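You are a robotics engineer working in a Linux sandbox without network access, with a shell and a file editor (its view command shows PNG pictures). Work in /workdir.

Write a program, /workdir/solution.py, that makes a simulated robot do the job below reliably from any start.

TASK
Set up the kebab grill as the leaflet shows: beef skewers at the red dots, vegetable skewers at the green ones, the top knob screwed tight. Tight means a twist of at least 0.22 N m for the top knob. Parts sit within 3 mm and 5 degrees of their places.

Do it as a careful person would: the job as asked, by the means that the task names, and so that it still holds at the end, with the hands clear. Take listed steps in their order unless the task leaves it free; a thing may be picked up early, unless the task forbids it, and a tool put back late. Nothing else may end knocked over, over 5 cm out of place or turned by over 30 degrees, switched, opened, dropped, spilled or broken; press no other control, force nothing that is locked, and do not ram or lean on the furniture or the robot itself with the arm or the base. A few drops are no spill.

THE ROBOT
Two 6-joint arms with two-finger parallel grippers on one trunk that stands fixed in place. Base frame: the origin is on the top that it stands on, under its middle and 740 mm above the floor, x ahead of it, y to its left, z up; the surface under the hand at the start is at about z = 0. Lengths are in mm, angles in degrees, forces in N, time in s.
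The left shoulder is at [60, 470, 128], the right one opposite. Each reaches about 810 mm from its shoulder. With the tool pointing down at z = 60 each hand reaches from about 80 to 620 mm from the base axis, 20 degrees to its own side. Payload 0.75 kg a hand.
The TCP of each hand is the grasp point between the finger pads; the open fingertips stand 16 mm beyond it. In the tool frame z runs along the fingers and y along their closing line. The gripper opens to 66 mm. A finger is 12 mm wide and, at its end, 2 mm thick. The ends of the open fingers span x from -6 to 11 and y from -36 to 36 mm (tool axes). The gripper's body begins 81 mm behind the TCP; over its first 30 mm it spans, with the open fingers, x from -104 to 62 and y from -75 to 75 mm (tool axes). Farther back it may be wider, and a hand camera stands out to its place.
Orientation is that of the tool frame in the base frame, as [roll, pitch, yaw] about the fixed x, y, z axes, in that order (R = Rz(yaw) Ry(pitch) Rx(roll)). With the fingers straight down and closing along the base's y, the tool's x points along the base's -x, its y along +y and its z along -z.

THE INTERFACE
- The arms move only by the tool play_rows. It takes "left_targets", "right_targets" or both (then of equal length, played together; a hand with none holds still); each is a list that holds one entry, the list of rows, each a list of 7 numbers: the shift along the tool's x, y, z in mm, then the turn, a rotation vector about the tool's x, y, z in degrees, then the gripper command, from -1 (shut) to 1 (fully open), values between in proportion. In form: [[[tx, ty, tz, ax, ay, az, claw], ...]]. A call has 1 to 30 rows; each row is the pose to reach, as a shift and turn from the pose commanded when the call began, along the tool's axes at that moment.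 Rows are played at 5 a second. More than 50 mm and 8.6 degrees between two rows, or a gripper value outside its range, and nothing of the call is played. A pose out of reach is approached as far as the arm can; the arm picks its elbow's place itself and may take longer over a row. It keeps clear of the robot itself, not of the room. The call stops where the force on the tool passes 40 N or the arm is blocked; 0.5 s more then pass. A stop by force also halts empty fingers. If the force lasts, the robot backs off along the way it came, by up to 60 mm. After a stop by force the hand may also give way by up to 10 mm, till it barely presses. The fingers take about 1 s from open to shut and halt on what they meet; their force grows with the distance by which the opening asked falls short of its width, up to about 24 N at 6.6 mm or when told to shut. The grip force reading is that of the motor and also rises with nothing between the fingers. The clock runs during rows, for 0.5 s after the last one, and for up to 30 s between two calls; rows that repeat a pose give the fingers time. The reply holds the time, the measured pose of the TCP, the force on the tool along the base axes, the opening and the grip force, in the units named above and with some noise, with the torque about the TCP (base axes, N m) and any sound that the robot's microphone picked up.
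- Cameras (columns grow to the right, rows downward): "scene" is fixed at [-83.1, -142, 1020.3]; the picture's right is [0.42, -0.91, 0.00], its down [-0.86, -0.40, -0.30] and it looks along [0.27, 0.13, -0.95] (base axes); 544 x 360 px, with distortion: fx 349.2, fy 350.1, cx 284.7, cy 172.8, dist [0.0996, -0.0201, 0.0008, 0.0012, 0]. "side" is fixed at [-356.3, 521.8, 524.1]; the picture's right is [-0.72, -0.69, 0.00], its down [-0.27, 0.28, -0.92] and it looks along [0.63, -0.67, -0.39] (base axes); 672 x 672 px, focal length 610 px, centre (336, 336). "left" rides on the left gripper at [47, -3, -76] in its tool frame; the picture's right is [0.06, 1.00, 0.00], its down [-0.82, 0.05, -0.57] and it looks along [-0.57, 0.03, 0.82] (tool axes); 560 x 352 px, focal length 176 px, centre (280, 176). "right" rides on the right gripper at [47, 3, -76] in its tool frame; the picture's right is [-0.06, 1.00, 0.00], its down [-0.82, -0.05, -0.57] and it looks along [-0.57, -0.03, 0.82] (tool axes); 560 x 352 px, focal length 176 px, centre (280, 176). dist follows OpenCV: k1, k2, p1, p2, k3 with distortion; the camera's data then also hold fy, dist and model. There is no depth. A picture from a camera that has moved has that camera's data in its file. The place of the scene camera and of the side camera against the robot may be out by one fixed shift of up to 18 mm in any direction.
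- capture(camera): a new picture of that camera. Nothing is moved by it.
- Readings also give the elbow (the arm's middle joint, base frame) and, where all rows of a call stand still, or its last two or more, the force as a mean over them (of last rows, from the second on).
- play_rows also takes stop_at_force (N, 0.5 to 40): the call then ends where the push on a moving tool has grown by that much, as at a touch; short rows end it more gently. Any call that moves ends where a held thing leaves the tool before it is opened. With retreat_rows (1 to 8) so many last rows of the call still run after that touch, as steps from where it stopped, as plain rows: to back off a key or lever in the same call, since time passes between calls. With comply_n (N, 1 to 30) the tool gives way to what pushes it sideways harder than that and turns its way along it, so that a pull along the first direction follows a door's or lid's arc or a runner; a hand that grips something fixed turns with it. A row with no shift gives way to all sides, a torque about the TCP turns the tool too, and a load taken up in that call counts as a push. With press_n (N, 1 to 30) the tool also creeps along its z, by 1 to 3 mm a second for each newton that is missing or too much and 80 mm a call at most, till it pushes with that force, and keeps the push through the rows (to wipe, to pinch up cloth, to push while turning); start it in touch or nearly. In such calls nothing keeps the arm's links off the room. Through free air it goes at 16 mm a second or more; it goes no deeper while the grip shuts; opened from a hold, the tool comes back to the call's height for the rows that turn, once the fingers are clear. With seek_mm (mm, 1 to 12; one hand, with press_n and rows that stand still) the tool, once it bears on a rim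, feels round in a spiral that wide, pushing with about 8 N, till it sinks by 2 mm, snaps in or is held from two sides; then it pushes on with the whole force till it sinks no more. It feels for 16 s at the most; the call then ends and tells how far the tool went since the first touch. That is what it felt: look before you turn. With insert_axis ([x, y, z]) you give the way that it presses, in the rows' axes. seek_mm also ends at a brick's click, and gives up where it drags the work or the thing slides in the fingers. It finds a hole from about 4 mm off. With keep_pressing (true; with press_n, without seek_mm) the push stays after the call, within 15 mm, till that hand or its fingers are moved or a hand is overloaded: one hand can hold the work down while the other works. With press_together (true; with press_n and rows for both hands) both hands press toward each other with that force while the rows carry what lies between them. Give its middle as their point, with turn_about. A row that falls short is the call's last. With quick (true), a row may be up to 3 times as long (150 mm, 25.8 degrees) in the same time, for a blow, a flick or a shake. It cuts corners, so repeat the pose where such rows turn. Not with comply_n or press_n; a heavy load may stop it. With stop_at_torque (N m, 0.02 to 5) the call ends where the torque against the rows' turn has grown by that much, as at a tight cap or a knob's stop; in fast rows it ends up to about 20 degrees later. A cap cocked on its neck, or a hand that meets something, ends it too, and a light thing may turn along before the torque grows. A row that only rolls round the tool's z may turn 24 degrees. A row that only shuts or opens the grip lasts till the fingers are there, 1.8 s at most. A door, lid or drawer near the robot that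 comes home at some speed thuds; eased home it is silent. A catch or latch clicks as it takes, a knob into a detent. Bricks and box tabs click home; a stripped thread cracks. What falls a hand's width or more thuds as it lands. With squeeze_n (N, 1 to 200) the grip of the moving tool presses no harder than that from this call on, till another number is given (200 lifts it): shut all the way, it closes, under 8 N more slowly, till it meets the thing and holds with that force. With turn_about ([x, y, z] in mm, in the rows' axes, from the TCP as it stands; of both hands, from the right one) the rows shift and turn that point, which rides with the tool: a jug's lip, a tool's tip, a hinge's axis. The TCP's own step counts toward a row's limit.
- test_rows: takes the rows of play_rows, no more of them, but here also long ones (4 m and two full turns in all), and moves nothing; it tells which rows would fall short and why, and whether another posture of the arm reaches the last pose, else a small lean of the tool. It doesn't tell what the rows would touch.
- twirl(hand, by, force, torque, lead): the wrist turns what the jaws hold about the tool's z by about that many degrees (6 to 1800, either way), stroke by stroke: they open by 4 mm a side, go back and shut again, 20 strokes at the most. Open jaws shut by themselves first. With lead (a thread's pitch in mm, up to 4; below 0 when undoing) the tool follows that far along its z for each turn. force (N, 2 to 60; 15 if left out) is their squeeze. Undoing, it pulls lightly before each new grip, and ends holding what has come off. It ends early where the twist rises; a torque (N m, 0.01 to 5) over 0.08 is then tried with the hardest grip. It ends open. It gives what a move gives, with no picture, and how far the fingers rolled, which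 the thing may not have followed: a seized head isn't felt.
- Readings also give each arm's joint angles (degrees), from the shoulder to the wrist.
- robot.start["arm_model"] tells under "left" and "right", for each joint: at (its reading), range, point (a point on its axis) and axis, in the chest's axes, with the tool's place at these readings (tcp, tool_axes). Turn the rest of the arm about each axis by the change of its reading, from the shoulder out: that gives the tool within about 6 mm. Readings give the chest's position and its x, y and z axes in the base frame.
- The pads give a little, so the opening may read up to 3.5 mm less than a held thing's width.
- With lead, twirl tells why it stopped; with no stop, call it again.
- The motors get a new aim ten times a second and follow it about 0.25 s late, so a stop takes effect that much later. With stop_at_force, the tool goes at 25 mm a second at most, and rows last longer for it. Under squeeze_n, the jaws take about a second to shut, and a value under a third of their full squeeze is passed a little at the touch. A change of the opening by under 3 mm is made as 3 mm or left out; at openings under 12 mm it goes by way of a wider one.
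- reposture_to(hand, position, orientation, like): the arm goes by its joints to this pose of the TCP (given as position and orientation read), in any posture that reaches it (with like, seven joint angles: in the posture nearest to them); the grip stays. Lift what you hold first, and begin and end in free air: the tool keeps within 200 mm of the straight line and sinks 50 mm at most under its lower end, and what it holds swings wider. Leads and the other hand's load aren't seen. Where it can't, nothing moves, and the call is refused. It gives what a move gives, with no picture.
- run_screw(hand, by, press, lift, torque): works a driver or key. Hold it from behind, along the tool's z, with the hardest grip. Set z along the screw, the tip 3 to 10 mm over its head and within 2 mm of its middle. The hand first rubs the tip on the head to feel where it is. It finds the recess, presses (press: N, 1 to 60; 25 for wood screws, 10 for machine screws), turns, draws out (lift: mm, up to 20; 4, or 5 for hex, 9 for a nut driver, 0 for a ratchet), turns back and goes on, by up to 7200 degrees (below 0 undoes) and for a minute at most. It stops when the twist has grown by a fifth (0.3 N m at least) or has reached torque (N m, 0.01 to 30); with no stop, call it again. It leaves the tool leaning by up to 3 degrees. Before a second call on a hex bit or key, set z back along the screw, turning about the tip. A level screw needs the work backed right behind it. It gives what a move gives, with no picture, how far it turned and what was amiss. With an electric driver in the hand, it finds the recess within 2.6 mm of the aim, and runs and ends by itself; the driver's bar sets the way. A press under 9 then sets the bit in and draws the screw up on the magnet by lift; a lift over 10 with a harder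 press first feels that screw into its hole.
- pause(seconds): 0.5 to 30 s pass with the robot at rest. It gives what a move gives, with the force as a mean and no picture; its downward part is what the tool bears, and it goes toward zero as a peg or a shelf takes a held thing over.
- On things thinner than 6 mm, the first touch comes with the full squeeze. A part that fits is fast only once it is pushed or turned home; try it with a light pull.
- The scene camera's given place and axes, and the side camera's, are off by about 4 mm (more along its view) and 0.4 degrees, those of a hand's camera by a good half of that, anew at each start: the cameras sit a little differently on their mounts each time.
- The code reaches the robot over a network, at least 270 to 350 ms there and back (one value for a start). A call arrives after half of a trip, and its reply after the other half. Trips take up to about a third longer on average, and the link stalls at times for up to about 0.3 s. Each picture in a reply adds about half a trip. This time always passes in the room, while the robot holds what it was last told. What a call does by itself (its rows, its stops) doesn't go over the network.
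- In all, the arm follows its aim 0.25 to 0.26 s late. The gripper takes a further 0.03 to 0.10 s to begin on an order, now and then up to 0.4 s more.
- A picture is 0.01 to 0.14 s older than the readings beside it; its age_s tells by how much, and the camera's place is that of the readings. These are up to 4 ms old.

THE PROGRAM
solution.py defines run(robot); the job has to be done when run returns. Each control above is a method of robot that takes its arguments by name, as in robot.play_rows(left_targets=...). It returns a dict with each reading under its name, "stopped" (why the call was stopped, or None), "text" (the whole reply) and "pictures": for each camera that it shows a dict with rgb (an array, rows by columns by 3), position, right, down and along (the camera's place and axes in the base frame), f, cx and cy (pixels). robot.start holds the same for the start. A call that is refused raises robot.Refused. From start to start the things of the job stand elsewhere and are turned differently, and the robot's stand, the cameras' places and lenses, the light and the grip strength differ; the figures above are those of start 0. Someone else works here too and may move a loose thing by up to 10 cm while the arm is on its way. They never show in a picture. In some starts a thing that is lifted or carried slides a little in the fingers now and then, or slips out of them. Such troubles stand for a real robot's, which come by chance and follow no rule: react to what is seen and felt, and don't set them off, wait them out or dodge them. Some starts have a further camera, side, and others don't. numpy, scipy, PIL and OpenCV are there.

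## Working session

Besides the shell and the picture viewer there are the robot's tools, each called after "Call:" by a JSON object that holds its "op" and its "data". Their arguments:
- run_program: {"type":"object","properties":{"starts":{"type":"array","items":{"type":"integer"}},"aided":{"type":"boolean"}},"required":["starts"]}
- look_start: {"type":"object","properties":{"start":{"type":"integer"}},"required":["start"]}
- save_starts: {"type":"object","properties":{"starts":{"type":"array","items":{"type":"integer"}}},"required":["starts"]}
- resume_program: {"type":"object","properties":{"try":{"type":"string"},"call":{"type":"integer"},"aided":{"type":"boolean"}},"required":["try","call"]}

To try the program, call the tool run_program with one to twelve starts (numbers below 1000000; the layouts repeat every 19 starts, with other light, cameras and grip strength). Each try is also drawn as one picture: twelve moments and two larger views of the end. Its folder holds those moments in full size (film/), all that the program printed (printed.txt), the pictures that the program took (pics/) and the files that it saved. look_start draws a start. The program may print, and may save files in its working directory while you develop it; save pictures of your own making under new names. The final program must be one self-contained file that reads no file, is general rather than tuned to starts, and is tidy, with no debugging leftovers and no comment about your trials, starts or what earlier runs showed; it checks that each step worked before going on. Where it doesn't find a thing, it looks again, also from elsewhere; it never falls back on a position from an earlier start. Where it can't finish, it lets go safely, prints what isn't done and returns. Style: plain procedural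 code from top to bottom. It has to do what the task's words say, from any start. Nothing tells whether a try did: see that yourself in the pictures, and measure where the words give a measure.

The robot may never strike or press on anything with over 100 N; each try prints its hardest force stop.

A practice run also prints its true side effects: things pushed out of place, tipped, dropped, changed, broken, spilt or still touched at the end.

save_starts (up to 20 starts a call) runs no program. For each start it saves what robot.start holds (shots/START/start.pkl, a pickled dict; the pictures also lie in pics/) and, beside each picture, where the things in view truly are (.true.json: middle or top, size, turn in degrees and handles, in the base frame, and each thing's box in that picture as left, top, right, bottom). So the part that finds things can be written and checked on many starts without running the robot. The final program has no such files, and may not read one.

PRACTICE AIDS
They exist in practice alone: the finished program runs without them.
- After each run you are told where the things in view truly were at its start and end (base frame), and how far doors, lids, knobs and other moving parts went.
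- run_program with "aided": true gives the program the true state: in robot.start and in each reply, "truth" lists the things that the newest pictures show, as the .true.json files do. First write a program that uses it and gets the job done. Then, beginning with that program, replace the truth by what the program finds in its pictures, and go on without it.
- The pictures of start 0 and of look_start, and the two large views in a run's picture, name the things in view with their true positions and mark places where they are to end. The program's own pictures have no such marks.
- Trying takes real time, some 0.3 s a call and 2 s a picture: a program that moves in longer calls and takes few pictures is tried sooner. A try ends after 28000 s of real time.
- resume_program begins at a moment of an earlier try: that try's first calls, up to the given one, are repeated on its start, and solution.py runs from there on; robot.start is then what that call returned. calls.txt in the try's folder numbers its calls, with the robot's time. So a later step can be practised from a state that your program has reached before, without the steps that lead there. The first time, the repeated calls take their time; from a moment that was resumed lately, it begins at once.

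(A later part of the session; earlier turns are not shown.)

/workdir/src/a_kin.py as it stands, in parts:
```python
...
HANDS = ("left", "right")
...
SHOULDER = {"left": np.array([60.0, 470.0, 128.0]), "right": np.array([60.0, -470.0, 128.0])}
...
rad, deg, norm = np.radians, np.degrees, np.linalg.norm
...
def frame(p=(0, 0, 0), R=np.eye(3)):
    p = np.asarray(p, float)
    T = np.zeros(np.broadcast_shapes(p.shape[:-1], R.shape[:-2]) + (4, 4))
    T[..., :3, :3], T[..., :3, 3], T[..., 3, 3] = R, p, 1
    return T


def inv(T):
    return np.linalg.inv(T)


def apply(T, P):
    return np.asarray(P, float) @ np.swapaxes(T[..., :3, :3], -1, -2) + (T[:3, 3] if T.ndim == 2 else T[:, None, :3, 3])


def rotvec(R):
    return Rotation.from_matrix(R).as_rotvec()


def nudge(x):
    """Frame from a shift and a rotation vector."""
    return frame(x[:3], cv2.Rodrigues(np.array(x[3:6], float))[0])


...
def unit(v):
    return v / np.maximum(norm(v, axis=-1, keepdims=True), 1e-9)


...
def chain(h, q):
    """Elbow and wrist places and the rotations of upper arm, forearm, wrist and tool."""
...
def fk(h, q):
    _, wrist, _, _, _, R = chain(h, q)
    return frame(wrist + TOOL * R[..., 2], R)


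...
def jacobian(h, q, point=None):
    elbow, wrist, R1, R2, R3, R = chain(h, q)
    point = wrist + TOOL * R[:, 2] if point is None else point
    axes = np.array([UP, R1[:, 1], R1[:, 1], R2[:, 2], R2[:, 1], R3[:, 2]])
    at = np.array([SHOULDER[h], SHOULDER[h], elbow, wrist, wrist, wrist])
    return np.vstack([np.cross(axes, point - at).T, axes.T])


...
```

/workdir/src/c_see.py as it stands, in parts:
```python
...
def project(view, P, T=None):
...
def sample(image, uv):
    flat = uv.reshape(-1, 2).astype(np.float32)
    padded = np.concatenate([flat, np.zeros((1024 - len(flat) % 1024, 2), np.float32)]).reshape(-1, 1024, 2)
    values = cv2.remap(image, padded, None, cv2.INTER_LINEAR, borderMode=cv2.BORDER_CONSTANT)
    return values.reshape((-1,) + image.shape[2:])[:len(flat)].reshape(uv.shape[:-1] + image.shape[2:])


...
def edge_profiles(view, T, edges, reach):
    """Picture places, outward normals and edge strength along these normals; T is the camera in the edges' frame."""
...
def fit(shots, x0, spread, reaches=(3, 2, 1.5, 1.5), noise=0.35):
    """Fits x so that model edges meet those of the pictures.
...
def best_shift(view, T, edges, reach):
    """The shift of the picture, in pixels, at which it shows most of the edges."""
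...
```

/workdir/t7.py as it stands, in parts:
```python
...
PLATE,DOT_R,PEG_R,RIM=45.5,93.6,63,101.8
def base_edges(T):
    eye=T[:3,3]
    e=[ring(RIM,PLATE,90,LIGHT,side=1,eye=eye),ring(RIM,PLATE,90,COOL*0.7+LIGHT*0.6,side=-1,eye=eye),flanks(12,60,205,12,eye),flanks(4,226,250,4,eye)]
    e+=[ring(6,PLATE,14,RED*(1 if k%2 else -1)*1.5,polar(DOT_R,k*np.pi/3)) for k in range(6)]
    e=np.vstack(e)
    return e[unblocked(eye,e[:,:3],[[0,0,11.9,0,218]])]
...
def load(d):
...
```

```bash
cd /workdir && cat src/c_see.py && cat src/x_cal.py && cat t7.py && cat v.py
```

```text
# ---------------------------------------------------------------- pictures and edge fitting

RED, LIGHT, COOL = np.array([1.0, -1, 0]), np.array([0.3, 0.4, 0.3]), np.array([-1.0, 0, 1])


def make_view(picture):
    u, _, vt = np.linalg.svd(np.array([picture["right"], picture["down"], picture["along"]], float).T)
    rgb = np.asarray(picture["rgb"], np.float32)
    return {"rgb": rgb, "T": frame(picture["position"], u @ vt), "dist": picture.get("dist"),
            "f": np.array([picture["f"], picture.get("fy", picture["f"])]),
            "c": np.array([picture["cx"], picture["cy"]]) - 0.5, "open": np.ones(rgb.shape[:2], np.float32)}


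def project(view, P, T=None):
    T = view["T"] if T is None else T
    C = (np.asarray(P, float) - T[:3, 3]) @ T[:3, :3]
    n = np.clip(C[..., :2] / np.maximum(C[..., 2:], 1e-3), -30, 30)
    if view["dist"] is not None:
        k1, k2, p1, p2, k3 = view["dist"]
        x, y = n[..., 0], n[..., 1]
        r = np.minimum(x * x + y * y, 1.9)
        g = 1 + r * (k1 + r * (k2 + r * k3))
        n = np.stack([x * g + 2 * p1 * x * y + p2 * (r + 2 * x * x), y * g + p1 * (r + 2 * y * y) + 2 * p2 * x * y], -1)
    return n * view["f"] + view["c"]


def sample(image, uv):
    flat = uv.reshape(-1, 2).astype(np.float32)
    padded = np.concatenate([flat, np.zeros((1024 - len(flat) % 1024, 2), np.float32)]).reshape(-1, 1024, 2)
    values = cv2.remap(image, padded, None, cv2.INTER_LINEAR, borderMode=cv2.BORDER_CONSTANT)
    return values.reshape((-1,) + image.shape[2:])[:len(flat)].reshape(uv.shape[:-1] + image.shape[2:])


def cover(view, P, grow=2, T=None):
    """Marks what lies behind the convex hull of the points as unseen."""
    hull = cv2.convexHull(np.round(project(view, P, T)).astype(np.int32))
    cv2.fillConvexPoly(view["open"], hull, 0)
    cv2.polylines(view["open"], [hull], True, 0, 2 * grow + 1)


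def cover_fingers(view, mount, opening):
    for s in (-1, 1):
        rings = [[[x, s * (opening / 2 + y), z] for x in (-w, w) for y in (0, t)]
                 for z, w, t in ((16, 6, 2), (-46, 30, 26), (-66, 22, 26))]
        cover(view, rings[0] + rings[1], 4, mount)
        cover(view, rings[1] + rings[2], 8, mount)


def unblocked(eye, P, rows):
    """Whether the sight lines to the points miss the upright cylinders."""
    rows = np.asarray(rows, float).reshape(-1, 5)
    d, o = (P - eye)[:, None], eye[:2] - rows[:, :2]
    a, b = (d[..., :2] ** 2).sum(-1) + 1e-9, (d[..., :2] * o).sum(-1)
    square = b * b - a * ((o * o).sum(-1) - rows[:, 2] ** 2)
    root, dz = np.sqrt(np.maximum(square, 0)), np.where(np.abs(d[..., 2]) < 1e-6, 1e-6, d[..., 2])
    t0, t1 = (rows[:, 3] - eye[2]) / dz, (rows[:, 4] - eye[2]) / dz
    enter = np.maximum(np.maximum((-b - root) / a, np.minimum(t0, t1)), 0)
    leave = np.minimum(np.minimum((-b + root) / a, np.maximum(t0, t1)), 1)
    return ~((square > 0) & ((leave - enter) * norm(d, axis=-1) > 1.5)).any(1)


def ring(r, z, n, colour=None, at=(0, 0), side=0, eye=None):
    """Edge points of a level circle as rows of place, tangent, outward direction and the colour that falls outward."""
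    a = (np.arange(n) + 0.5) * 2 * np.pi / n
    rows = np.hstack([polar(r, a, z) + [at[0], at[1], 0], polar(1, a + np.pi / 2), polar(1, a),
                      np.tile(np.zeros(3) if colour is None else colour, (n, 1))])
    return rows[side * ((eye - rows[:, :3]) * rows[:, 6:9]).sum(1) > 0] if side else rows


def flanks(r, z0, z1, n, eye, colour=None, at=(0, 0)):
    """Edge points on the two outlines of an upright cylinder, as seen from the eye."""
    d = eye[:2] - at
    a = np.repeat(bearing(d) + np.array([-1, 1]) * np.arccos(min(r / norm(d), 1)), n)
    return np.hstack([polar(r, a, np.tile(np.linspace(z0, z1, n), 2)) + [at[0], at[1], 0], np.tile(UP, (2 * n, 1)), polar(1, a),
                      np.tile(np.zeros(3) if colour is None else colour, (2 * n, 1))])


def edge_profiles(view, T, edges, reach):
    """Picture places, outward normals and edge strength along these normals; T is the camera in the edges' frame."""
    uv, ahead, outside = project(view, edges[:, :3] + 0.2 * np.stack([0 * edges[:, :3], edges[:, 3:6], edges[:, 6:9]]), T)
    along = unit(ahead - uv)
    normal = along[:, ::-1] * [1, -1]
    normal *= np.where(((outside - uv) * normal).sum(1) < 0, -1, 1)[:, None]
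    steps = np.arange(-reach - 1, reach + 1.1, 0.5)
    line = uv[:, None] + steps[:, None] * normal[:, None]
    profile = sum(sample(view["rgb"], line + k * along[:, None]) for k in (-0.8, 0, 0.8)) / 3
    fall = profile[:, :-2] - profile[:, 2:]
    strength = np.where(edges[:, 9:].any(1)[:, None], (fall * edges[:, None, 9:]).sum(-1), norm(fall, axis=-1) / 1.7)
    return uv, normal, strength * (ndimage.minimum_filter1d(sample(view["open"], line), 5)[:, 1:-1] > 0.99)


def find_edges(view, T, edges, reach, least=3.0):
    """The edges that were found, where they are in the picture, their normals and weights."""
    uv, normal, strength = edge_profiles(view, T, edges, reach)
    steps = np.arange(-reach - 0.5, reach + 0.6, 0.5)
    mid, low, high = strength[:, 1:-1], strength[:, :-2], strength[:, 2:]
    peaks = np.where((mid >= low) & (mid > high) & (low != 0) & (high != 0), mid, 0)
    k = np.argmax(peaks * np.exp(-0.5 * (steps[1:-1] / (0.7 * reach)) ** 2), 1)
    i = np.arange(len(k))
    offset = steps[1:-1][k] + 0.25 * (low - high)[i, k] / np.minimum((low + high - 2 * mid)[i, k], -1e-6)
    good = peaks[i, k] > least
    return edges[good], (uv + offset[:, None] * normal)[good], normal[good], np.minimum(peaks[i, k] / (4 * least), 1)[good]


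def fit(shots, x0, spread, reaches=(3, 2, 1.5, 1.5), noise=0.35):
    """Fits x so that model edges meet those of the pictures.

    A shot is a view, a function of x that gives the camera in the model's frame, and a function of that camera
    that gives the edges. Returns x, its information matrix, the share of the edges that agree, and their number."""
    x, spread = np.array(x0, float), np.array(spread, float)
    for reach in reaches:
        found, total = [], 0
        for view, camera, model in shots:
            edges = model(camera(x))
            edges = edges[sample(view["open"], project(view, edges[:, :3], camera(x))) > 0.99]
            total += len(edges)
            if len(edges):
                found.append((view, camera) + find_edges(view, camera(x), edges, reach))
        if sum(len(f[2]) for f in found) < 6:
            return x, np.zeros((len(x), len(x))), 0.0, 0
        weight = np.concatenate([f[5] for f in found])

        def miss(x):
            return np.concatenate([((project(v, e[:, :3], camera(x)) - uv) * n).sum(1) for v, camera, e, uv, n, _ in found])

        r = miss(x)
        J = np.stack([(miss(x + step) - r) * 100 for step in np.diag(spread / 100)], 1)
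        u = np.zeros(len(x))
        for _ in range(6):
            w = weight / (1 + ((r + J @ u) / (0.3 * reach)) ** 2) ** 2 / noise ** 2
            H = (J.T * w) @ J
            u = -np.linalg.solve(H + np.eye(len(x)), J.T @ (w * r) + (x - x0) / spread)
        x = x + u * spread
    agree = int((np.abs(miss(x)) < 0.7).sum())
    return x, H / np.outer(spread, spread), agree / total, agree


def best_shift(view, T, edges, reach):
    """The shift of the picture, in pixels, at which it shows most of the edges."""
    edges = edges[sample(view["open"], project(view, edges[:, :3], T)) > 0.99]
    if len(edges) < 6:
        return np.zeros(2)
    uv, normal, _ = edge_profiles(view, T, edges, 0)
    smooth = cv2.GaussianBlur(view["rgb"], (0, 0), 1.2)
    slope = np.stack([cv2.Sobel(smooth, -1, 1, 0), cv2.Sobel(smooth, -1, 0, 1)], -1) / -8
    slope = np.pad(slope * view["open"][..., None, None], ((reach, reach), (reach, reach), (0, 0), (0, 0)))
    score = np.zeros((2 * reach + 1, 2 * reach + 1))
    for (u, v), n, colour in zip(np.round(uv).astype(int), normal, edges[:, 9:]):
        fall = slope[v:v + 2 * reach + 1, u:u + 2 * reach + 1] @ n
        s = np.maximum(fall @ colour, 0) if colour.any() else norm(fall, axis=-1) / 1.7
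        score += s / (s + 6)
    return np.array(np.unravel_index(np.argmax(score), score.shape))[::-1] - reach


def swing(view, T, point, shift):
    """The small turn of the camera that moves the point by that shift in the picture."""
    uv = project(view, point, T)
    a, b = (unit(np.r_[(p - view["c"]) / view["f"], 1]) for p in (uv, uv + shift))
    return np.cross(b, a)


import pickle, time
LOG=[]
def call(n,**k):
    out=getattr(bot['robot'],n)(**k)
    if 'clock' in out: bot['reply']=out
    LOG.append((n,{a:b for a,b in k.items() if 'targets' not in a},out,{h:dict(cmd=arms[h]['cmd'].copy()) for h in HANDS}))
    return out
bot={}
SAG=rad([0,.75,.7,0,.15,0])
def play(h,qs,g=1):
    Ts=fk(h,qs)
    rows=[]
    for T in Ts:
        D=inv(arms[h]['cmd'])@T
        rows.append([float(x) for x in list(D[:3,3])+list(deg(rotvec(D[:3,:3])))+[g]])
    arms[h]['cmd']=Ts[-1]
    return call('play_rows',**{h+'_targets':[rows]})
def follow(h,path):
    T=fk(h,path); d=np.maximum.reduce([norm(np.diff(T[:,:3,3],axis=0),axis=1)/35,deg(norm(rotvec(np.swapaxes(T[:-1,:3,:3],1,2)@T[1:,:3,:3]),axis=1))/6.5,deg(np.abs(np.diff(path,axis=0)).max(1))/8])
    s=np.r_[0,np.cumsum(d+1e-9)]; k=int(np.ceil(s[-1]/24))
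    for i in range(k):
        L=s[-1]/k; n=int(np.ceil(L))+2
        w=np.minimum(1,(np.minimum(np.arange(n),np.arange(n)[::-1])+1)/3); t=i*L+np.cumsum(w)/w.sum()*L
        r=play(h,np.stack([np.interp(t,s,path[:,j]) for j in range(6)],1)-SAG)
    arms[h]['q']=path[-1]
    e=deg(ik(h,read_pose(r,h))-path[-1])
    if np.abs(e).max()>1.5 or r['stopped']: print('odd',h,e.round(1),r['stopped'],[l for l in r['text'].split('\n') if not l.startswith(('left_','right_','chest'))])
def run(robot):
    try: main(robot)
    finally: pickle.dump(LOG,open('log.pkl','wb'))
def main(robot):
    bot['robot']=robot; r=robot.start; t0=time.time(); c0=time.process_time()
    LOG.append(('start',{},r,None))
    for h in HANDS: arms[h].update(q=ik(h,read_pose(r,h)),opening=66,load=np.zeros((0,4)),cmd=read_pose(r,h))
    for i,t in enumerate(r['truth']):
        x,y,_=t['centre']
        if 'base' in t['name']: B=np.array([x,y,46.]); posts['base']=[[x,y,103,0,60],[x,y,12,0,254]]
        else: posts[i]=[[x,y,max(t['size'][:2])/2+3,0,t['foot_top_z'][1]]]
    posts['mast']=[[0,0,55,0,110],[-20,0,45,0,250]]
    slabs['leaflet']=(frame([455,-170,0],turn(1,rad(28)))@frame([100,0,160]),np.array([100,230,170]))
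    slabs['wall']=(frame([800,0,0]),np.array([180,2000,2000]))
    slabs['kit']=(frame([450,750,0]),np.array([250,300,220]))
    for h in HANDS:
        T=read_pose(r,h); T[2,3]+=30; T[:3,:3]=turn(2,bearing(T[:3,3]-SHOULDER[h]))@turn(1,rad(-10))@turn(2,-bearing(T[:3,3]-SHOULDER[h]))@T[:3,:3]
        arms[h]['cmd']=T; arms[h]['q']=ik(h,T)
        call('reposture_to',hand=h,position=T[:3,3].tolist(),orientation=Rotation.from_matrix(T[:3,:3]).as_euler('xyz',degrees=True).tolist())
    park={h:rad([s*10,-45,105,0,95,0]) for h,s in(('left',1),('right',-1))}
    for h in HANDS: follow(h,free_path(h,park[h]))
    call('capture',camera='scene')
    for h in HANDS:
        p=r['pictures'][h]; X=inv(read_pose(r,h))@frame(p['position'],np.array([p['right'],p['down'],p['along']]).T)
        qs=[]
        while len(qs)<22:
            eye=B+polar(dice.uniform(60,230),dice.uniform(-np.pi,np.pi),dice.uniform(110,330))
            a=unit(B+[0,0,30]-eye); u=unit(np.cross(a,dice.normal(size=3)))
            C=frame(eye,np.array([u,np.cross(a,u),a]).T@turn(0,rad(-16)))
            q=ik(h,C@inv(X))
            if clearance(h,q)[0]>35: qs.append(q)
        while qs:
            q=qs.pop(int(np.argmin([norm((x-arms[h]['q'])*LEVERS) for x in qs])))
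            path=free_path(h,q,28)
            if path is None: print('no path'); continue
            follow(h,path); call('capture',camera=h)
        follow(h,free_path(h,park[h],28))
    print('real',time.time()-t0,'cpu',time.process_time()-c0)
exec(open('src/a_kin.py').read()+open('src/b_plan.py').read()+open('src/c_see.py').read())
import pickle,sys,time
from v import sheet
np.set_printoptions(precision=2,suppress=True,linewidth=200)
PLATE,DOT_R,PEG_R,RIM=45.5,93.6,63,101.8
def base_edges(T):
    eye=T[:3,3]
    e=[ring(RIM,PLATE,90,LIGHT,side=1,eye=eye),ring(RIM,PLATE,90,COOL*0.7+LIGHT*0.6,side=-1,eye=eye),flanks(12,60,205,12,eye),flanks(4,226,250,4,eye)]
    e+=[ring(6,PLATE,14,RED*(1 if k%2 else -1)*1.5,polar(DOT_R,k*np.pi/3)) for k in range(6)]
    e=np.vstack(e)
    return e[unblocked(eye,e[:,:3],[[0,0,11.9,0,218]])]
def draw(v,T,e,scale=3,crop=None,found=None):
    im=cv2.resize(np.clip(v['rgb']*(0.6+0.4*v['open'][...,None]),0,255).astype(np.uint8),None,fx=scale,fy=scale,interpolation=cv2.INTER_CUBIC)
    for p in (project(v,e[:,:3],T)+.5)*scale-.5: cv2.circle(im,(int(round(p[0])),int(round(p[1]))),1 if scale>2 else 0,(255,0,255),-1)
    if crop is not None: im=im[max(0,int(crop[1]*scale)):int(crop[3]*scale),max(0,int(crop[0]*scale)):int(crop[2]*scale)]
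    return im
def load(d):
    LOG=pickle.load(open(d+'/log.pkl','rb')); vs=[]; qs={h:[] for h in HANDS}
    for n,k,o,c in LOG:
        if 'clock' in o:
            last=o
            for h in HANDS: qs[h].append(ik(h,read_pose(o,h)))
            lc=c
        if n=='capture' and k['camera'] in HANDS:
            h=k['camera']; v=make_view(o['pictures'][h]); Tr=read_pose(last,h)
            v.update(h=h,Tr=Tr,q=ik(h,Tr),mount=inv(Tr)@v['T'],qprev=qs[h][-2],qc=ik(h,lc[h]['cmd']),force=np.r_[last[h+'_force'],last[h+'_moment']]); cover_fingers(v,v['mount'],66); vs.append(v)
    return LOG[0][2],vs
if __name__=='__main__':
  for d in ['runs/004_start1','runs/004_start4','runs/004_start6']:
    st,vs=load(d); t=st['truth'][0]; B=frame([*t['centre'][:2],0],turn(2,rad(t['yaw']+90))); ims=[];labs=[]
    t0=time.time()
    for v in vs:
        T0=inv(B)@v['T']; sh=best_shift(v,T0,base_edges(T0),26); x0=np.r_[0,0,0,swing(v,T0,[0,0,PLATE],sh)]
        x,H,share,n=fit([(v,lambda x:T0@nudge(x),base_edges)],x0,[8,8,8,.04,.04,.04],(6,4,3,2,1.5,1.5))
        v.update(Tb=T0@nudge(x),H=H,share=share,n=n)
        ims.append(draw(v,v['Tb'],base_edges(v['Tb']),1)); labs.append('%.2f %d'%(share,n))
    print(time.time()-t0,[round(v['share'],2) for v in vs])
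    pickle.dump((B,st['truth'],vs),open(d+'/views.pkl','wb'))
  o=np.argsort([v['share'] for v in vs])[:9]
  sheet([ims[i] for i in o],'view/a.png',1,3,labels=[labs[i] for i in o])
import sys
from PIL import Image, ImageDraw
def sheet(paths,out,scale=2,cols=2,crop=None,rot=True,labels=None):
    ims=[]
    for k,p in enumerate(paths):
        im=Image.open(p).convert('RGB') if isinstance(p,str) else Image.fromarray(p)
        c=crop[k] if isinstance(crop,list) else crop
        if c: im=im.crop(c)
        if rot and (not isinstance(p,str) or 'left' in p or 'right' in p): im=im.rotate(180)
        im=im.resize((int(im.width*scale),int(im.height*scale)),Image.BICUBIC)
        ImageDraw.Draw(im).text((3,3),labels[k] if labels else (p.split('/')[-1] if isinstance(p,str) else str(k)),fill=(255,255,0),font_size=14)
        ims.append(im)
    w=max(i.width for i in ims);h=max(i.height for i in ims)
    W=Image.new('RGB',(w*min(cols,len(ims)),h*((len(ims)+cols-1)//cols)))
    for i,im in enumerate(ims): W.paste(im,((i%cols)*w,(i//cols)*h))
    W.save(out)
```

View /workdir/start0/pics/000_side.png

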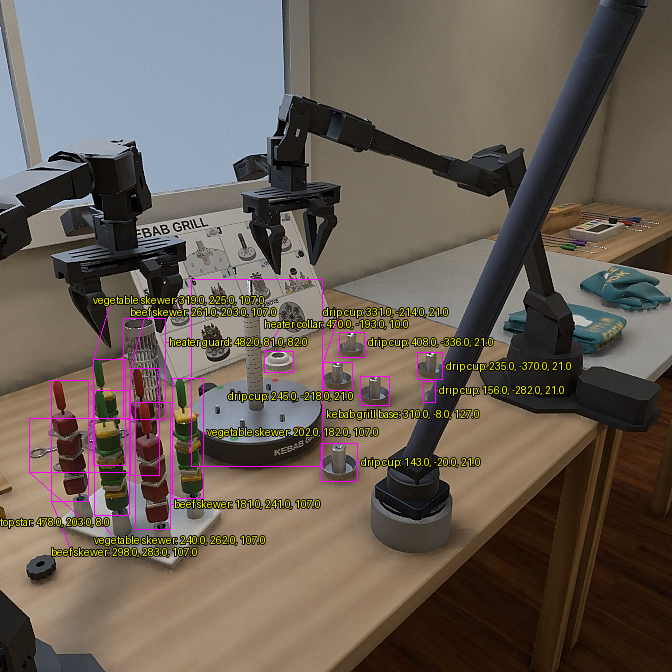

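View /workdir/view/a.png

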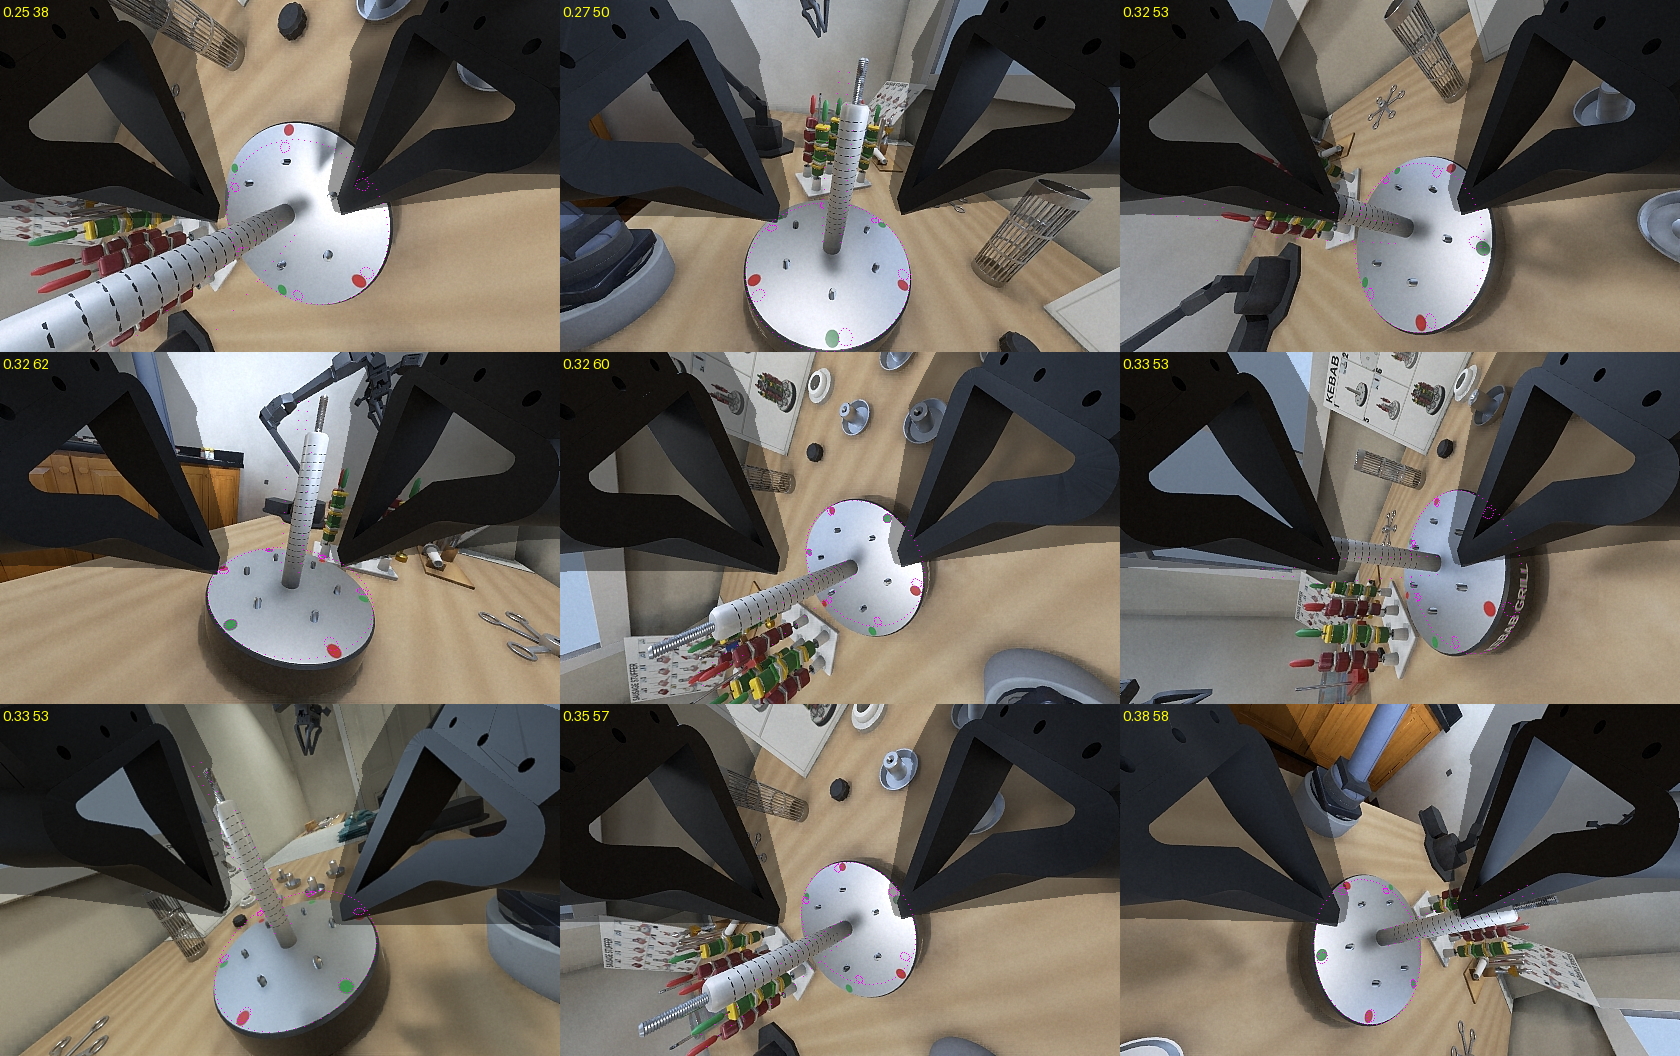

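```bash
cd /workdir && ls shots/6 shots/6/pics runs/004_start6 runs/004_start6/film && cat shots/6/pics/000_scene.true.json | head -c 2500
```

```text
runs/004_start6:
calls.txt
film
film.png
log.pkl
pics
printed.txt
solution.py
views.pkl

runs/004_start6/film:
00_0s.png
01_17s.png
02_29s.png
03_52s.png
04_71s.png
05_88s.png
06_98s.png
07_120s.png
08_147s.png
09_172s.png
10_193s.png
11_227s.png

shots/6:
pics
start.pkl

shots/6/pics:
000_left.json
000_left.png
000_left.true.json
000_right.json
000_right.png
000_right.true.json
000_scene.json
000_scene.png
000_scene.true.json
000_side.json
000_side.png
000_side.true.json
{"time_s": 0.0, "things": [{"name": "kebab grill base", "centre": [238.0, 12.0, 127.0], "size": [206.0, 206.0, 254.0], "yaw": -67.0, "tilt": 0, "foot_top_z": [0.0, 254.0], "box": [253, 134, 317, 198]}, {"name": "heater collar", "centre": [480.0, -215.0, 10.0], "size": [56.0, 56.0, 20.0], "yaw": -90.0, "tilt": 0, "foot_top_z": [0.0, 20.0]}, {"name": "heater guard", "centre": [493.0, -15.0, 82.0], "size": [46.0, 46.0, 164.0], "yaw": 40.0, "tilt": 0, "foot_top_z": [0.0, 164.0], "box": [302, 69, 319, 106]}, {"name": "drip cup", "centre": [126.0, -256.0, 21.0], "size": [52.0, 49.0, 42.0], "yaw": -46.0, "tilt": 0, "foot_top_z": [0.0, 42.0], "box": [350, 210, 367, 227]}, {"name": "beef skewer", "centre": [210.0, 255.0, 107.0], "size": [27.0, 26.0, 190.0], "yaw": -71.0, "tilt": 1, "foot_top_z": [12.0, 202.0], "box": [195, 140, 212, 160]}, {"name": "drip cup", "centre": [409.0, -351.0, 21.0], "size": [52.0, 49.0, 42.0], "yaw": 89.0, "tilt": 0, "foot_top_z": [0.0, 42.0], "box": [402, 134, 410, 144]}, {"name": "vegetable skewer", "centre": [230.0, 197.0, 107.0], "size": [27.0, 26.0, 190.0], "yaw": -71.0, "tilt": 1, "foot_top_z": [12.0, 202.0], "box": [217, 137, 232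, 158]}, {"name": "drip cup", "centre": [260.0, -203.0, 21.0], "size": [52.0, 49.0, 42.0], "yaw": -116.0, "tilt": 0, "foot_top_z": [0.0, 42.0], "box": [342, 167, 358, 183]}, {"name": "beef skewer", "centre": [289.0, 217.0, 107.0], "size": [27.0, 26.0, 190.0], "yaw": -71.0, "tilt": 1, "foot_top_z": [12.0, 202.0], "box": [216, 117, 231, 140]}, {"name": "drip cup", "centre": [219.0, -289.0, 21.0], "size": [52.0, 49.0, 42.0], "yaw": 5.0, "tilt": 0, "foot_top_z": [0.0, 42.0], "box": [366, 184, 382, 200]}, {"name": "vegetable skewer", "centre": [268.0, 276.0, 107.0], "size": [27.0, 26.0, 190.0], "yaw": -71.0, "tilt": 1, "foot_top_z": [12.0, 202.0], "box": [194, 118, 211, 142]}, {"name": "drip cup", "centre": [369.0, -183.0, 21.0], "size": [52.0, 49.0, 42.0], "yaw": -116.0, "tilt": 0, "foot_top_z": [0.0, 42.0], "box": [342, 135, 358, 150]}, {"name": "beef skewer", "centre": [327.0, 296.0, 107.0], "size": [27.0, 26.0, 190.0], "yaw": -71.0, "tilt": 1, "foot_top_z": [12.0, 202.0], "box": [193, 98, 210, 123]}, {"name": "drip cup", "centre": [344.0, -276.0, 21.0], "size": [52.0, 49.0, 42.0], "yaw": 7.0, "tilt": 0, "foot_top_z": [0.0, 42.0], "box": [369, 147, 385, 163]}, {"name": "vegetable skewer", "centre": [347.0, 238.0, 107.0], "size": [27.0, 26.0, 190.0], "yaw": -71.0, "tilt": 1, "foot_top_z": [12.0, 202.0], "box":
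```

```bash
cd /workdir && python - <<'E'
import re
s=open('src/c_see.py').read()
a=s.index('def best_shift'); 
s=s[:a]+'''def best_shift(view, T, edges, reach):
    """The shift of the picture, in pixels, at which it shows most of the edges, and how well it shows them."""
    edges = edges[sample(view["open"], project(view, edges[:, :3], T)) > 0.99]
    if len(edges) < 6:
        return np.zeros(2), 0.0
    uv, normal, _ = edge_profiles(view, T, edges, 0)
    smooth = cv2.GaussianBlur(view["rgb"], (0, 0), 1.2)
    slope = np.stack([cv2.Sobel(smooth, -1, 1, 0), cv2.Sobel(smooth, -1, 0, 1)], -1) / -8
    slope = np.pad(slope * view["open"][..., None, None], ((reach, reach), (reach, reach), (0, 0), (0, 0)))
    score = np.zeros((2 * reach + 1, 2 * reach + 1))
    for (u, v), n, colour in zip(np.round(uv).astype(int), normal, edges[:, 9:]):
        fall = slope[v:v + 2 * reach + 1, u:u + 2 * reach + 1] @ n
        s = np.maximum(fall @ colour, 0) if colour.any() else norm(fall, axis=-1) / 1.7
        score += s / (s + 6)
    return np.array(np.unravel_index(np.argmax(score), score.shape))[::-1] - reach, score.max() / len(edges)


def swing(view, T, point, shift):
    """The small turn of the camera that moves the point by that shift in the picture."""
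    uv = project(view, point, T)
    a, b = (unit(np.r_[(p - view["c"]) / view["f"], 1]) for p in (uv, uv + shift))
    return np.cross(b, a)
'''
open('src/c_see.py','w').write(s)
s=open('t7.py').read()
a=s.index("        T0=inv(B)@v['T']"); b=s.index("        ims.append")
s=s[:a]+'''        T0=inv(B)@v['T']; best=None
        for roll in rad([0,-4,4,-8,8]):
            T1=T0@nudge(np.r_[0,0,0,roll*unit(apply(inv(T0),[0,0,PLATE]))])
            sh,_=best_shift(v,T1,base_edges(T1),30); T1=T1@nudge(np.r_[0,0,0,swing(v,T1,[0,0,PLATE],sh)])
            x,H,share,n=fit([(v,lambda x:T1@nudge(x),base_edges)],np.zeros(6),[15,15,15,.08,.08,.08],(8,6,4,3,2,1.5,1.5))
            if best is None or share>best[2]: best=(T1@nudge(x),H,share,n)
            if share>0.72: break
        Tb,H,share,n=best
        v.update(Tb=Tb,H=H,share=share,n=n)
'''+s[b:]
open('t7.py','w').write(s)
E
python t7.py
```

```text
7.095664978027344 [0.72, 0.77, 0.8, 0.77, 0.78, 0.79, 0.72, 0.81, 0.81, 0.84, 0.84, 0.89, 0.77, 0.83, 0.73, 0.76, 0.71, 0.71, 0.74, 0.72, 0.78, 0.8, 0.88, 0.76, 0.86, 0.88, 0.84, 0.87, 0.83, 0.87, 0.8, 0.89, 0.85, 0.87, 0.77, 0.83, 0.83, 0.76, 0.82, 0.83, 0.81, 0.82, 0.81, 0.87]
5.285799741744995 [0.83, 0.82, 0.83, 0.86, 0.82, 0.8, 0.85, 0.82, 0.83, 0.85, 0.82, 0.93, 0.88, 0.83, 0.86, 0.88, 0.89, 0.81, 0.87, 0.73, 0.91, 0.85, 0.78, 0.79, 0.75, 0.78, 0.81, 0.82, 0.87, 0.87, 0.81, 0.85, 0.83, 0.78, 0.89, 0.83, 0.82, 0.82, 0.77, 0.81, 0.79, 0.81, 0.79, 0.84]
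7.260643243789673 [0.78, 0.9, 0.82, 0.81, 0.77, 0.83, 0.88, 0.82, 0.77, 0.82, 0.83, 0.81, 0.82, 0.87, 0.76, 0.85, 0.77, 0.86, 0.86, 0.85, 0.8, 0.84, 0.85, 0.78, 0.77, 0.83, 0.82, 0.75, 0.91, 0.85, 0.86, 0.9, 0.93, 0.92, 0.87, 0.93, 0.88, 0.75, 0.86, 0.8, 0.88, 0.82, 0.87, 0.87]
```

```bash
cd /workdir && cat > t8.py <<'E'
exec(open('src/a_kin.py').read()+open('src/b_plan.py').read()+open('src/c_see.py').read())
import pickle,sys
np.set_printoptions(precision=2,suppress=True,linewidth=200)
def grav(h,q):
    # gravity torque proxies per joint (unit-ish)
    elbow,wrist,R1,R2,R3,R=chain(h,q)
    pts=[(0.8,(SHOULDER[h]+elbow)/2+0.15*(elbow-SHOULDER[h]),2),(0.32,elbow+0.33*(wrist-elbow),3),(0.41,elbow+0.85*(wrist-elbow),4),(0.12,wrist+45*R[:,2],5),(0.55,wrist+110*R[:,2]-10*R[:,0],6)]
    t=np.zeros(6)
    for m,p,n in pts:
        J=jacobian(h,q,p); t[:n]+=-m*9.81*J[2,:n]/1000
    return t
data={}
for d in ['runs/004_start1','runs/004_start4','runs/004_start6']:
    B,truth,vs=pickle.load(open(d+'/views.pkl','rb'))
    for v in vs: v['g']=grav(v['h'],v['q']); v['dir']=np.tanh(deg(v['q']-v['qprev'])); v['lag']=deg(v['qc']-v['q']); del v['rgb'],v['open']
    data[d]=(B,vs)
def run(feat,label,show=False):
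  for d,(B,vs) in data.items():
    nf=len(feat(vs[0]))
    def res(x,full=False):
        Bx=B@nudge(np.r_[x[:3],0,0,x[3]/57.3]); out=[]; raw=[]
        for v in vs:
            p=x[4:].reshape(2,-1)[HANDS.index(v['h'])]
            dq=rad(p[:nf]@feat(v))
            T=inv(Bx)@fk(v['h'],v['q']+dq)@v['mount']@nudge(np.r_[p[nf:nf+3],rad(p[nf+3:nf+6])])
            D=inv(v['Tb'])@T; e=np.r_[D[:3,3],rotvec(D[:3,:3])]
            C=np.linalg.inv(v['H'])+np.diag(np.r_[[.3]*3,[.001]*3]**2)
            out.append(np.linalg.solve(np.linalg.cholesky(C),e))
            tip=inv(v['mount']); raw.append(np.r_[(T@tip)[:3,3]-(v['Tb']@tip)[:3,3],deg(e[3:])])
        if full: return np.array(raw),np.array(out)
        return np.r_[np.concatenate(out),x/5]
    s=least_squares(res,np.zeros(4+2*(nf+6)))
    raw,o=res(s.x,True)
    print(label,d[-6:],'chi %.2f'%np.sqrt((o**2).mean()),'rms L',np.sqrt((raw[:22]**2).mean(0)),'R',np.sqrt((raw[22:]**2).mean(0)))
    if show: print(s.x[:4]); print(s.x[4:].reshape(2,-1))
I=np.eye(6)
if __name__=='__main__':
  run(lambda v:I,'offs',True)
  run(lambda v:np.vstack([I,np.diag(v['g'])[1:5]]),'grav',True)
  run(lambda v:np.vstack([I,np.diag(v['g'])[1:5],np.diag(v['dir'])]),'grav+dir',True)
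E
time python t8.py
```

```text
offs start1 chi 2.00 rms L [1.4  2.21 2.92 0.65 0.44 0.25] R [1.12 1.17 1.63 0.44 0.32 0.18]
[ 5.17 -1.33 -2.09 -0.41]
[[-0.25  0.    0.55 -0.32 -2.95 -0.34 -0.05  1.96  0.62  0.19  0.03  0.15]
 [ 0.42  0.08 -0.23 -2.   -0.65 -2.4   1.76  2.06  0.79 -0.21 -1.21  1.62]]
offs start4 chi 1.22 rms L [0.79 0.78 1.3  0.28 0.19 0.11] R [0.87 0.75 1.68 0.31 0.17 0.12]
[ 2.13  7.12 -0.05 -0.11]
[[-0.24  0.04 -0.18  0.11 -2.3   0.96  1.82  1.21  0.15 -0.05  1.14 -1.55]
 [-0.86 -0.1  -0.08  1.87 -0.93  3.98 -3.59  1.   -5.24 -0.22  2.43 -3.46]]
offs start6 chi 1.75 rms L [0.83 0.7  1.57 0.26 0.2  0.16] R [1.35 0.77 1.57 0.34 0.39 0.2 ]
[-2.34 -2.02 -2.36  0.18]
[[ 0.56 -0.07  0.4  -2.34 -0.37 -0.53  1.2   0.48 -1.92  0.02 -0.06  0.21]
 [ 1.78  0.23 -0.25 -4.88  0.1  -8.62  2.75  2.26  2.53  0.17 -2.09  2.95]]
grav start1 chi 1.88 rms L [1.37 2.04 2.8  0.57 0.41 0.24] R [1.02 1.15 1.49 0.38 0.28 0.17]
[ 5.13 -1.78 -3.52 -0.41]
[[-0.32  0.21  1.03 -0.29 -2.91 -0.76 -0.04 -0.17  0.35  0.53  0.18  1.45  1.66  0.2  -0.18  0.46]
 [ 0.41  0.04 -0.23 -1.98 -0.69 -1.37 -0.02  0.06  0.68  0.21  0.98  1.51  1.97 -0.19 -0.61  0.76]]
grav start4 chi 1.13 rms L [0.69 0.75 1.2  0.24 0.18 0.08] R [0.77 0.69 1.52 0.28 0.16 0.11]
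[ 2.17  7.23 -1.25 -0.11]
[[-0.25  0.   -0.    0.14 -2.31 -0.14  0.01 -0.05  0.36  0.31  2.76  0.8   1.03 -0.05  0.49 -0.65]
 [-0.91 -0.14  0.54  1.94 -0.94  1.61  0.01 -0.18  0.31  0.3  -1.61  0.57 -4.59 -0.2   1.11 -1.6 ]]
grav start6 chi 1.64 rms L [0.84 0.59 1.47 0.22 0.18 0.17] R [1.28 0.75 1.39 0.29 0.32 0.16]
[-2.53 -2.43 -3.3   0.17]
[[ 0.54  0.08  1.61 -2.35 -0.38  0.19 -0.02 -0.38  0.17  0.56  0.55  0.1  -1.23  0.02  0.35 -0.38]
 [ 1.76  0.28  0.3  -4.86  0.13 -7.13 -0.02 -0.15  0.54  0.28  1.6   2.04  3.11  0.2  -1.21  1.74]]
grav+dir start1 chi 1.81 rms L [1.39 2.01 2.78 0.56 0.39 0.23] R [0.97 1.14 1.26 0.37 0.28 0.17]
[ 5.15 -1.83 -3.8  -0.4 ]
[[-0.32  0.22  0.95 -0.28 -2.93 -1.03 -0.04 -0.14  0.36  0.51  0.01 -0.01 -0.03 -0.03 -0.01 -0.06  0.28  1.38  1.77  0.21 -0.32  0.65]
 [ 0.39 -0.07 -0.54 -1.95 -0.65 -2.46  0.    0.13  0.73  0.28 -0.    0.    0.09 -0.03  0.07  0.04  1.82  1.42  2.28 -0.2  -1.25  1.61]]
grav+dir start4 chi 1.10 rms L [0.7  0.77 1.21 0.24 0.17 0.08] R [0.76 0.67 1.47 0.28 0.15 0.12]
[ 2.19  7.18 -1.24 -0.11]
[[-0.26 -0.   -0.15  0.14 -2.3   0.11  0.01 -0.01  0.35  0.31  0.    0.02  0.01 -0.    0.02 -0.01  2.58  0.79  1.03 -0.05  0.64 -0.87]
 [-0.9  -0.05  0.62  1.94 -0.94  1.24 -0.01 -0.2   0.35  0.38  0.02  0.02  0.    0.03  0.   -0.04 -1.35  0.52 -4.63 -0.2   0.9  -1.29]]
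grav+dir start6 chi 1.59 rms L [0.82 0.61 1.46 0.22 0.17 0.16] R [1.29 0.71 1.41 0.29 0.32 0.16]
[-2.51 -2.48 -3.42  0.17]
[[ 0.55  0.05  1.53 -2.35 -0.38 -0.07 -0.01 -0.36  0.19  0.54  0.01  0.    0.02  0.02 -0.   -0.03  0.77  0.03 -1.14  0.01  0.21 -0.16]
 [ 1.77  0.32  0.39 -4.87  0.13 -7.33 -0.03 -0.17  0.6   0.3   0.02  0.03 -0.01  0.05 -0.04 -0.08  1.73  2.02  3.2   0.19 -1.32  1.92]]
real	0m40.617s
user	0m43.778s
sys	0m0.418s
```

```bash
cd /workdir && cat > t9.py <<'E'
exec(open('t8.py').read().split("def run")[0])
I=np.eye(6)
def lin(d,feat,prior,extra=False,loo=True):
    # Gauss-Newton with analytic twists
    B,vs=data[d]; nf=len(feat(vs[0])); ne=9 if extra else 0; m=nf+6+ne
    x=np.zeros(4+2*m); sig=np.r_[10,10,5,2,np.tile(np.r_[prior,[3,3,3,.3,.3,.3],([2,2,2,.3,.3,2,2,2,2] if extra else [])],2)]
    def one(x,v):
        Bx=B@nudge(np.r_[x[:3],0,0,x[3]/57.3]); p=x[4:].reshape(2,-1)[HANDS.index(v['h'])]
        q=v['q']+rad(p[:nf]@feat(v)); T=fk(v['h'],q)
        if extra:
            e=p[nf+6:]; el,wr,R1,R2,R3,R=chain(v['h'],q)
            T=T.copy(); T[:3,3]+=e[5]*R1[:,2]+e[6]*R2[:,2]+e[7]*R1[:,1]+e[8]*R2[:,0]
            S=frame(SHOULDER[v['h']]); T=S@nudge(np.r_[e[:3],rad(e[3:5]),0])@inv(S)@T
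        T=inv(Bx)@T@v['mount']@nudge(np.r_[p[nf:nf+3],rad(p[nf+3:nf+6])])
        D=inv(v['Tb'])@T; return np.r_[D[:3,3],rotvec(D[:3,:3])]
    W=[np.linalg.inv(np.linalg.cholesky(np.linalg.inv(v['H'])+np.diag(np.r_[[.3]*3,[.001]*3]**2))) for v in vs]
    for it in range(3):
        r=np.array([w@one(x,v) for w,v in zip(W,vs)]); J=np.zeros((len(vs),6,len(x)))
        for k,(w,v) in enumerate(zip(W,vs)):
            o=4+HANDS.index(v['h'])*m
            for j in list(range(4))+list(range(o,o+m)):
                y=x.copy(); y[j]+=1e-3; J[k,:,j]=(w@one(y,v)-r[k])/1e-3
        A=np.einsum('kij,kil->jl',J,J)+np.diag(sig**-2.); g=np.einsum('kij,ki->j',J,r)+x/sig**2
        dx=-np.linalg.solve(A,g); x=x+dx
    r=r+J@dx; C=np.linalg.inv(A); raw=[];lo=[]
    for k,v in enumerate(vs):
        rl=np.linalg.solve(np.eye(6)-J[k]@C@J[k].T,r[k]); lo.append(rl); e=np.linalg.solve(W[k],rl)
        c=apply(inv(v['Tb']),[0,0,80]); raw.append(np.r_[v['Tb'][:3,:3]@(e[:3]+np.cross(e[3:],c)),deg(e[3:])])
    return x,np.array(lo),np.array(raw),np.sqrt(np.diag(C))
def run(label,feat,prior,extra=False,show=False):
    for d in data:
        x,lo,raw,sd=lin(d,feat,prior,extra)
        print(label,d[-6:],'LOO chi L %.2f R %.2f'%(np.sqrt((lo[:22]**2).mean()),np.sqrt((lo[22:]**2).mean())),np.sqrt((raw[:22]**2).mean(0)),np.sqrt((raw[22:]**2).mean(0)))
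        if show: print(x[:4]); print(x[4:].reshape(2,-1))
if __name__=='__main__':
  G=lambda v:np.diag(v['g'])[1:5]
  run('grav',lambda v:np.vstack([I,G(v)]),[5]*6+[1]*4)
  run('grav+link',lambda v:np.vstack([I,G(v)]),[5]*6+[1]*4,True,True)
  run('grav+sincos',lambda v:np.vstack([I,G(v),np.diag(np.sin(v['q'])),np.diag(np.cos(v['q']))]),[5]*6+[1]*4+[1]*12,False,True)
  run('grav+sign',lambda v:np.vstack([I,G(v),np.diag(np.tanh(v['g']/.02))[3:]]),[5]*6+[1]*4+[1]*3,False,True)
E
time python t9.py
```

```text
grav start1 LOO chi L 2.22 R 2.31 [0.42 0.59 1.36 0.58 0.44 0.26] [0.47 0.47 1.33 0.4  0.3  0.2 ]
grav start4 LOO chi L 1.14 R 1.43 [0.33 0.31 0.76 0.25 0.18 0.09] [0.4  0.39 1.02 0.29 0.17 0.12]
grav start6 LOO chi L 1.24 R 2.44 [0.27 0.31 0.87 0.23 0.19 0.18] [0.49 0.41 0.93 0.31 0.36 0.18]
grav+link start1 LOO chi L 2.12 R 2.12 [0.5  0.54 1.22 0.55 0.41 0.27] [0.37 0.42 0.99 0.41 0.27 0.19]
[ 6.1  -2.   -3.15 -0.33]
[[-0.47  0.32  0.64 -0.39 -2.87 -0.62 -0.08 -0.19 -0.31 -0.   -0.1   0.46  3.62  0.2   0.04  0.05 -0.18  4.02  0.56  0.68 -0.05  2.8   1.58  0.76  0.45]
 [ 0.38 -0.71 -0.61 -2.02 -0.64 -0.55  0.    0.15  0.05 -0.06  0.29  0.72  3.29 -0.18 -0.09 -0.04 -0.06 -3.93 -0.06 -0.69  0.33  1.96  2.33  0.43 -0.53]]
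grav+link start4 LOO chi L 1.03 R 1.04 [0.29 0.27 0.68 0.24 0.17 0.1 ] [0.17 0.27 0.68 0.24 0.13 0.13]
[-0.13  8.77 -2.79 -0.09]
[[-0.3   0.23 -0.2   0.13 -2.3  -0.98 -0.01 -0.06  0.23  0.33  3.35 -0.19  2.95 -0.06  0.03 -0.01 -0.19  5.86 -0.27  0.1   0.03  1.26  1.61 -0.01  0.46]
 [-0.63  0.26 -0.03  1.95 -1.01 -0.08 -0.03 -0.13  0.09  0.21  0.08 -1.6  -0.45 -0.18  0.04  0.03 -0.15 -5.94  0.72 -0.3  -0.06  3.16  3.2  -0.72  0.39]]
grav+link start6 LOO chi L 1.19 R 2.20 [0.29 0.27 0.68 0.23 0.17 0.17] [0.31 0.35 0.53 0.27 0.29 0.15]
[-0.77 -2.89 -2.67  0.35]
[[ 0.57  0.06  1.12 -2.39 -0.39 -0.5  -0.01 -0.26  0.03  0.37  0.99 -0.92  0.87  0.03  0.04  0.01  0.01  3.23  0.51  0.18 -0.13  2.45  2.09  0.5   0.  ]
 [ 1.67 -0.2   0.03 -4.94  0.2  -5.38 -0.05 -0.15 -0.19 -0.02  0.06  1.2   4.5   0.21 -0.05 -0.01 -0.03 -3.11 -0.08 -0.79  0.62  3.06  1.87  0.5  -0.5 ]]
grav+sincos start1 LOO chi L 2.29 R 2.47 [0.55 0.58 1.43 0.55 0.45 0.29] [0.74 0.41 1.09 0.44 0.26 0.3 ]
[ 5.46 -2.77 -4.26 -0.45]
[[-0.45  0.31  0.65 -0.21 -2.78 -0.29  0.05 -0.08  0.56  0.73 -0.14 -0.15 -0.24  0.11 -0.05 -0.02  0.   -0.27 -0.33 -0.08 -0.32 -0.02 -0.21  0.98  2.54  0.19  0.1   0.08]
 [ 0.46 -1.29 -1.26 -1.99 -0.47 -0.39  0.05  0.43  1.97  0.13 -0.09  0.57 -0.04  0.58  0.12 -0.03 -0.1   0.62 -0.59  0.02 -0.45 -0.02  0.34  1.    3.19 -0.21 -0.04 -0.03]]
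grav+sincos start4 LOO chi L 1.17 R 1.42 [0.33 0.35 0.78 0.24 0.17 0.1 ] [0.44 0.42 0.96 0.27 0.18 0.15]
[ 2.48  7.2  -1.88 -0.13]
[[-0.34 -0.29  0.05  0.15 -2.2  -0.92  0.07 -0.13  0.33  0.45 -0.02 -0.19  0.17 -0.03 -0.03  0.    0.16  0.02 -0.16 -0.03 -0.08  0.08  3.41  0.3   1.94 -0.06  0.02 -0.01]
 [-0.94 -0.95 -0.3   1.87 -0.32 -0.31  0.16 -0.03  0.17  0.38  0.13 -0.21  0.52 -0.09 -0.38  0.05 -0.28 -0.18 -0.43  0.05 -0.57 -0.02  0.02 -0.19 -3.12 -0.19  0.01 -0.  ]]
grav+sincos start6 LOO chi L 1.21 R 2.69 [0.28 0.24 0.67 0.25 0.17 0.19] [0.63 0.64 0.77 0.32 0.35 0.25]
[-2.43 -2.52 -4.01  0.17]
[[ 0.37 -0.17  0.89 -2.34 -0.38 -0.37  0.04 -0.13 -0.14  0.47  0.03  0.28 -0.32 -0.2   0.34  0.04  0.49 -0.14 -0.52  0.04 -0.03  0.01  1.01 -0.99  1.01  0.02  0.05  0.03]
 [ 1.89 -0.32 -1.12 -4.94  0.54 -5.04 -0.09  0.19  1.36  0.3  -0.18  0.85  0.19  0.35 -0.27 -0.01  0.01  0.92 -0.44  0.11 -0.39  0.1   0.08  1.73  3.65  0.17 -0.02  0.01]]
grav+sign start1 LOO chi L 2.24 R 2.34 [0.48 0.61 1.36 0.57 0.42 0.28] [0.64 0.51 1.36 0.39 0.3  0.2 ]
[ 5.2  -1.82 -3.6  -0.4 ]
[[-0.31  0.22  0.9  -0.3  -2.89 -0.29 -0.04 -0.14  0.32  0.52  0.02  0.    0.08 -0.21  1.29  1.71  0.18  0.09  0.07]
 [ 0.39  0.06 -0.59 -1.96 -0.78 -0.45 -0.03  0.17  1.23 -0.17 -0.14  0.17  0.02  0.22  1.47  1.99 -0.17 -0.03 -0.02]]
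grav+sign start4 LOO chi L 1.14 R 1.44 [0.33 0.31 0.76 0.24 0.18 0.1 ] [0.4  0.42 1.02 0.28 0.16 0.14]
[ 2.17  7.25 -1.35 -0.1 ]
[[-0.25  0.01  0.03  0.14 -2.31 -0.93  0.01 -0.06  0.37  0.36 -0.   -0.01  0.04  3.38  0.77  1.09 -0.05  0.04 -0.  ]
 [-0.91 -0.15  0.5   1.93 -0.93 -0.32  0.01 -0.17  0.27  0.41  0.03 -0.02  0.06  0.02  0.46 -4.55 -0.21  0.01 -0.02]]
grav+sign start6 LOO chi L 1.26 R 2.50 [0.29 0.33 0.85 0.23 0.18 0.18] [0.53 0.43 0.92 0.31 0.33 0.24]
[-2.63 -2.54 -3.47  0.16]
[[ 0.53  0.1   1.61 -2.35 -0.39 -0.31 -0.02 -0.38  0.09  0.57  0.03  0.    0.    0.96  0.04 -1.12  0.02  0.06  0.03]
 [ 1.76  0.26  0.27 -4.86  0.11 -5.06 -0.02 -0.13  0.78  0.13 -0.07  0.04  0.09 -0.01  1.94  3.09  0.18 -0.    0.03]]
real	0m18.005s
user	0m17.787s
sys	0m0.376s
```

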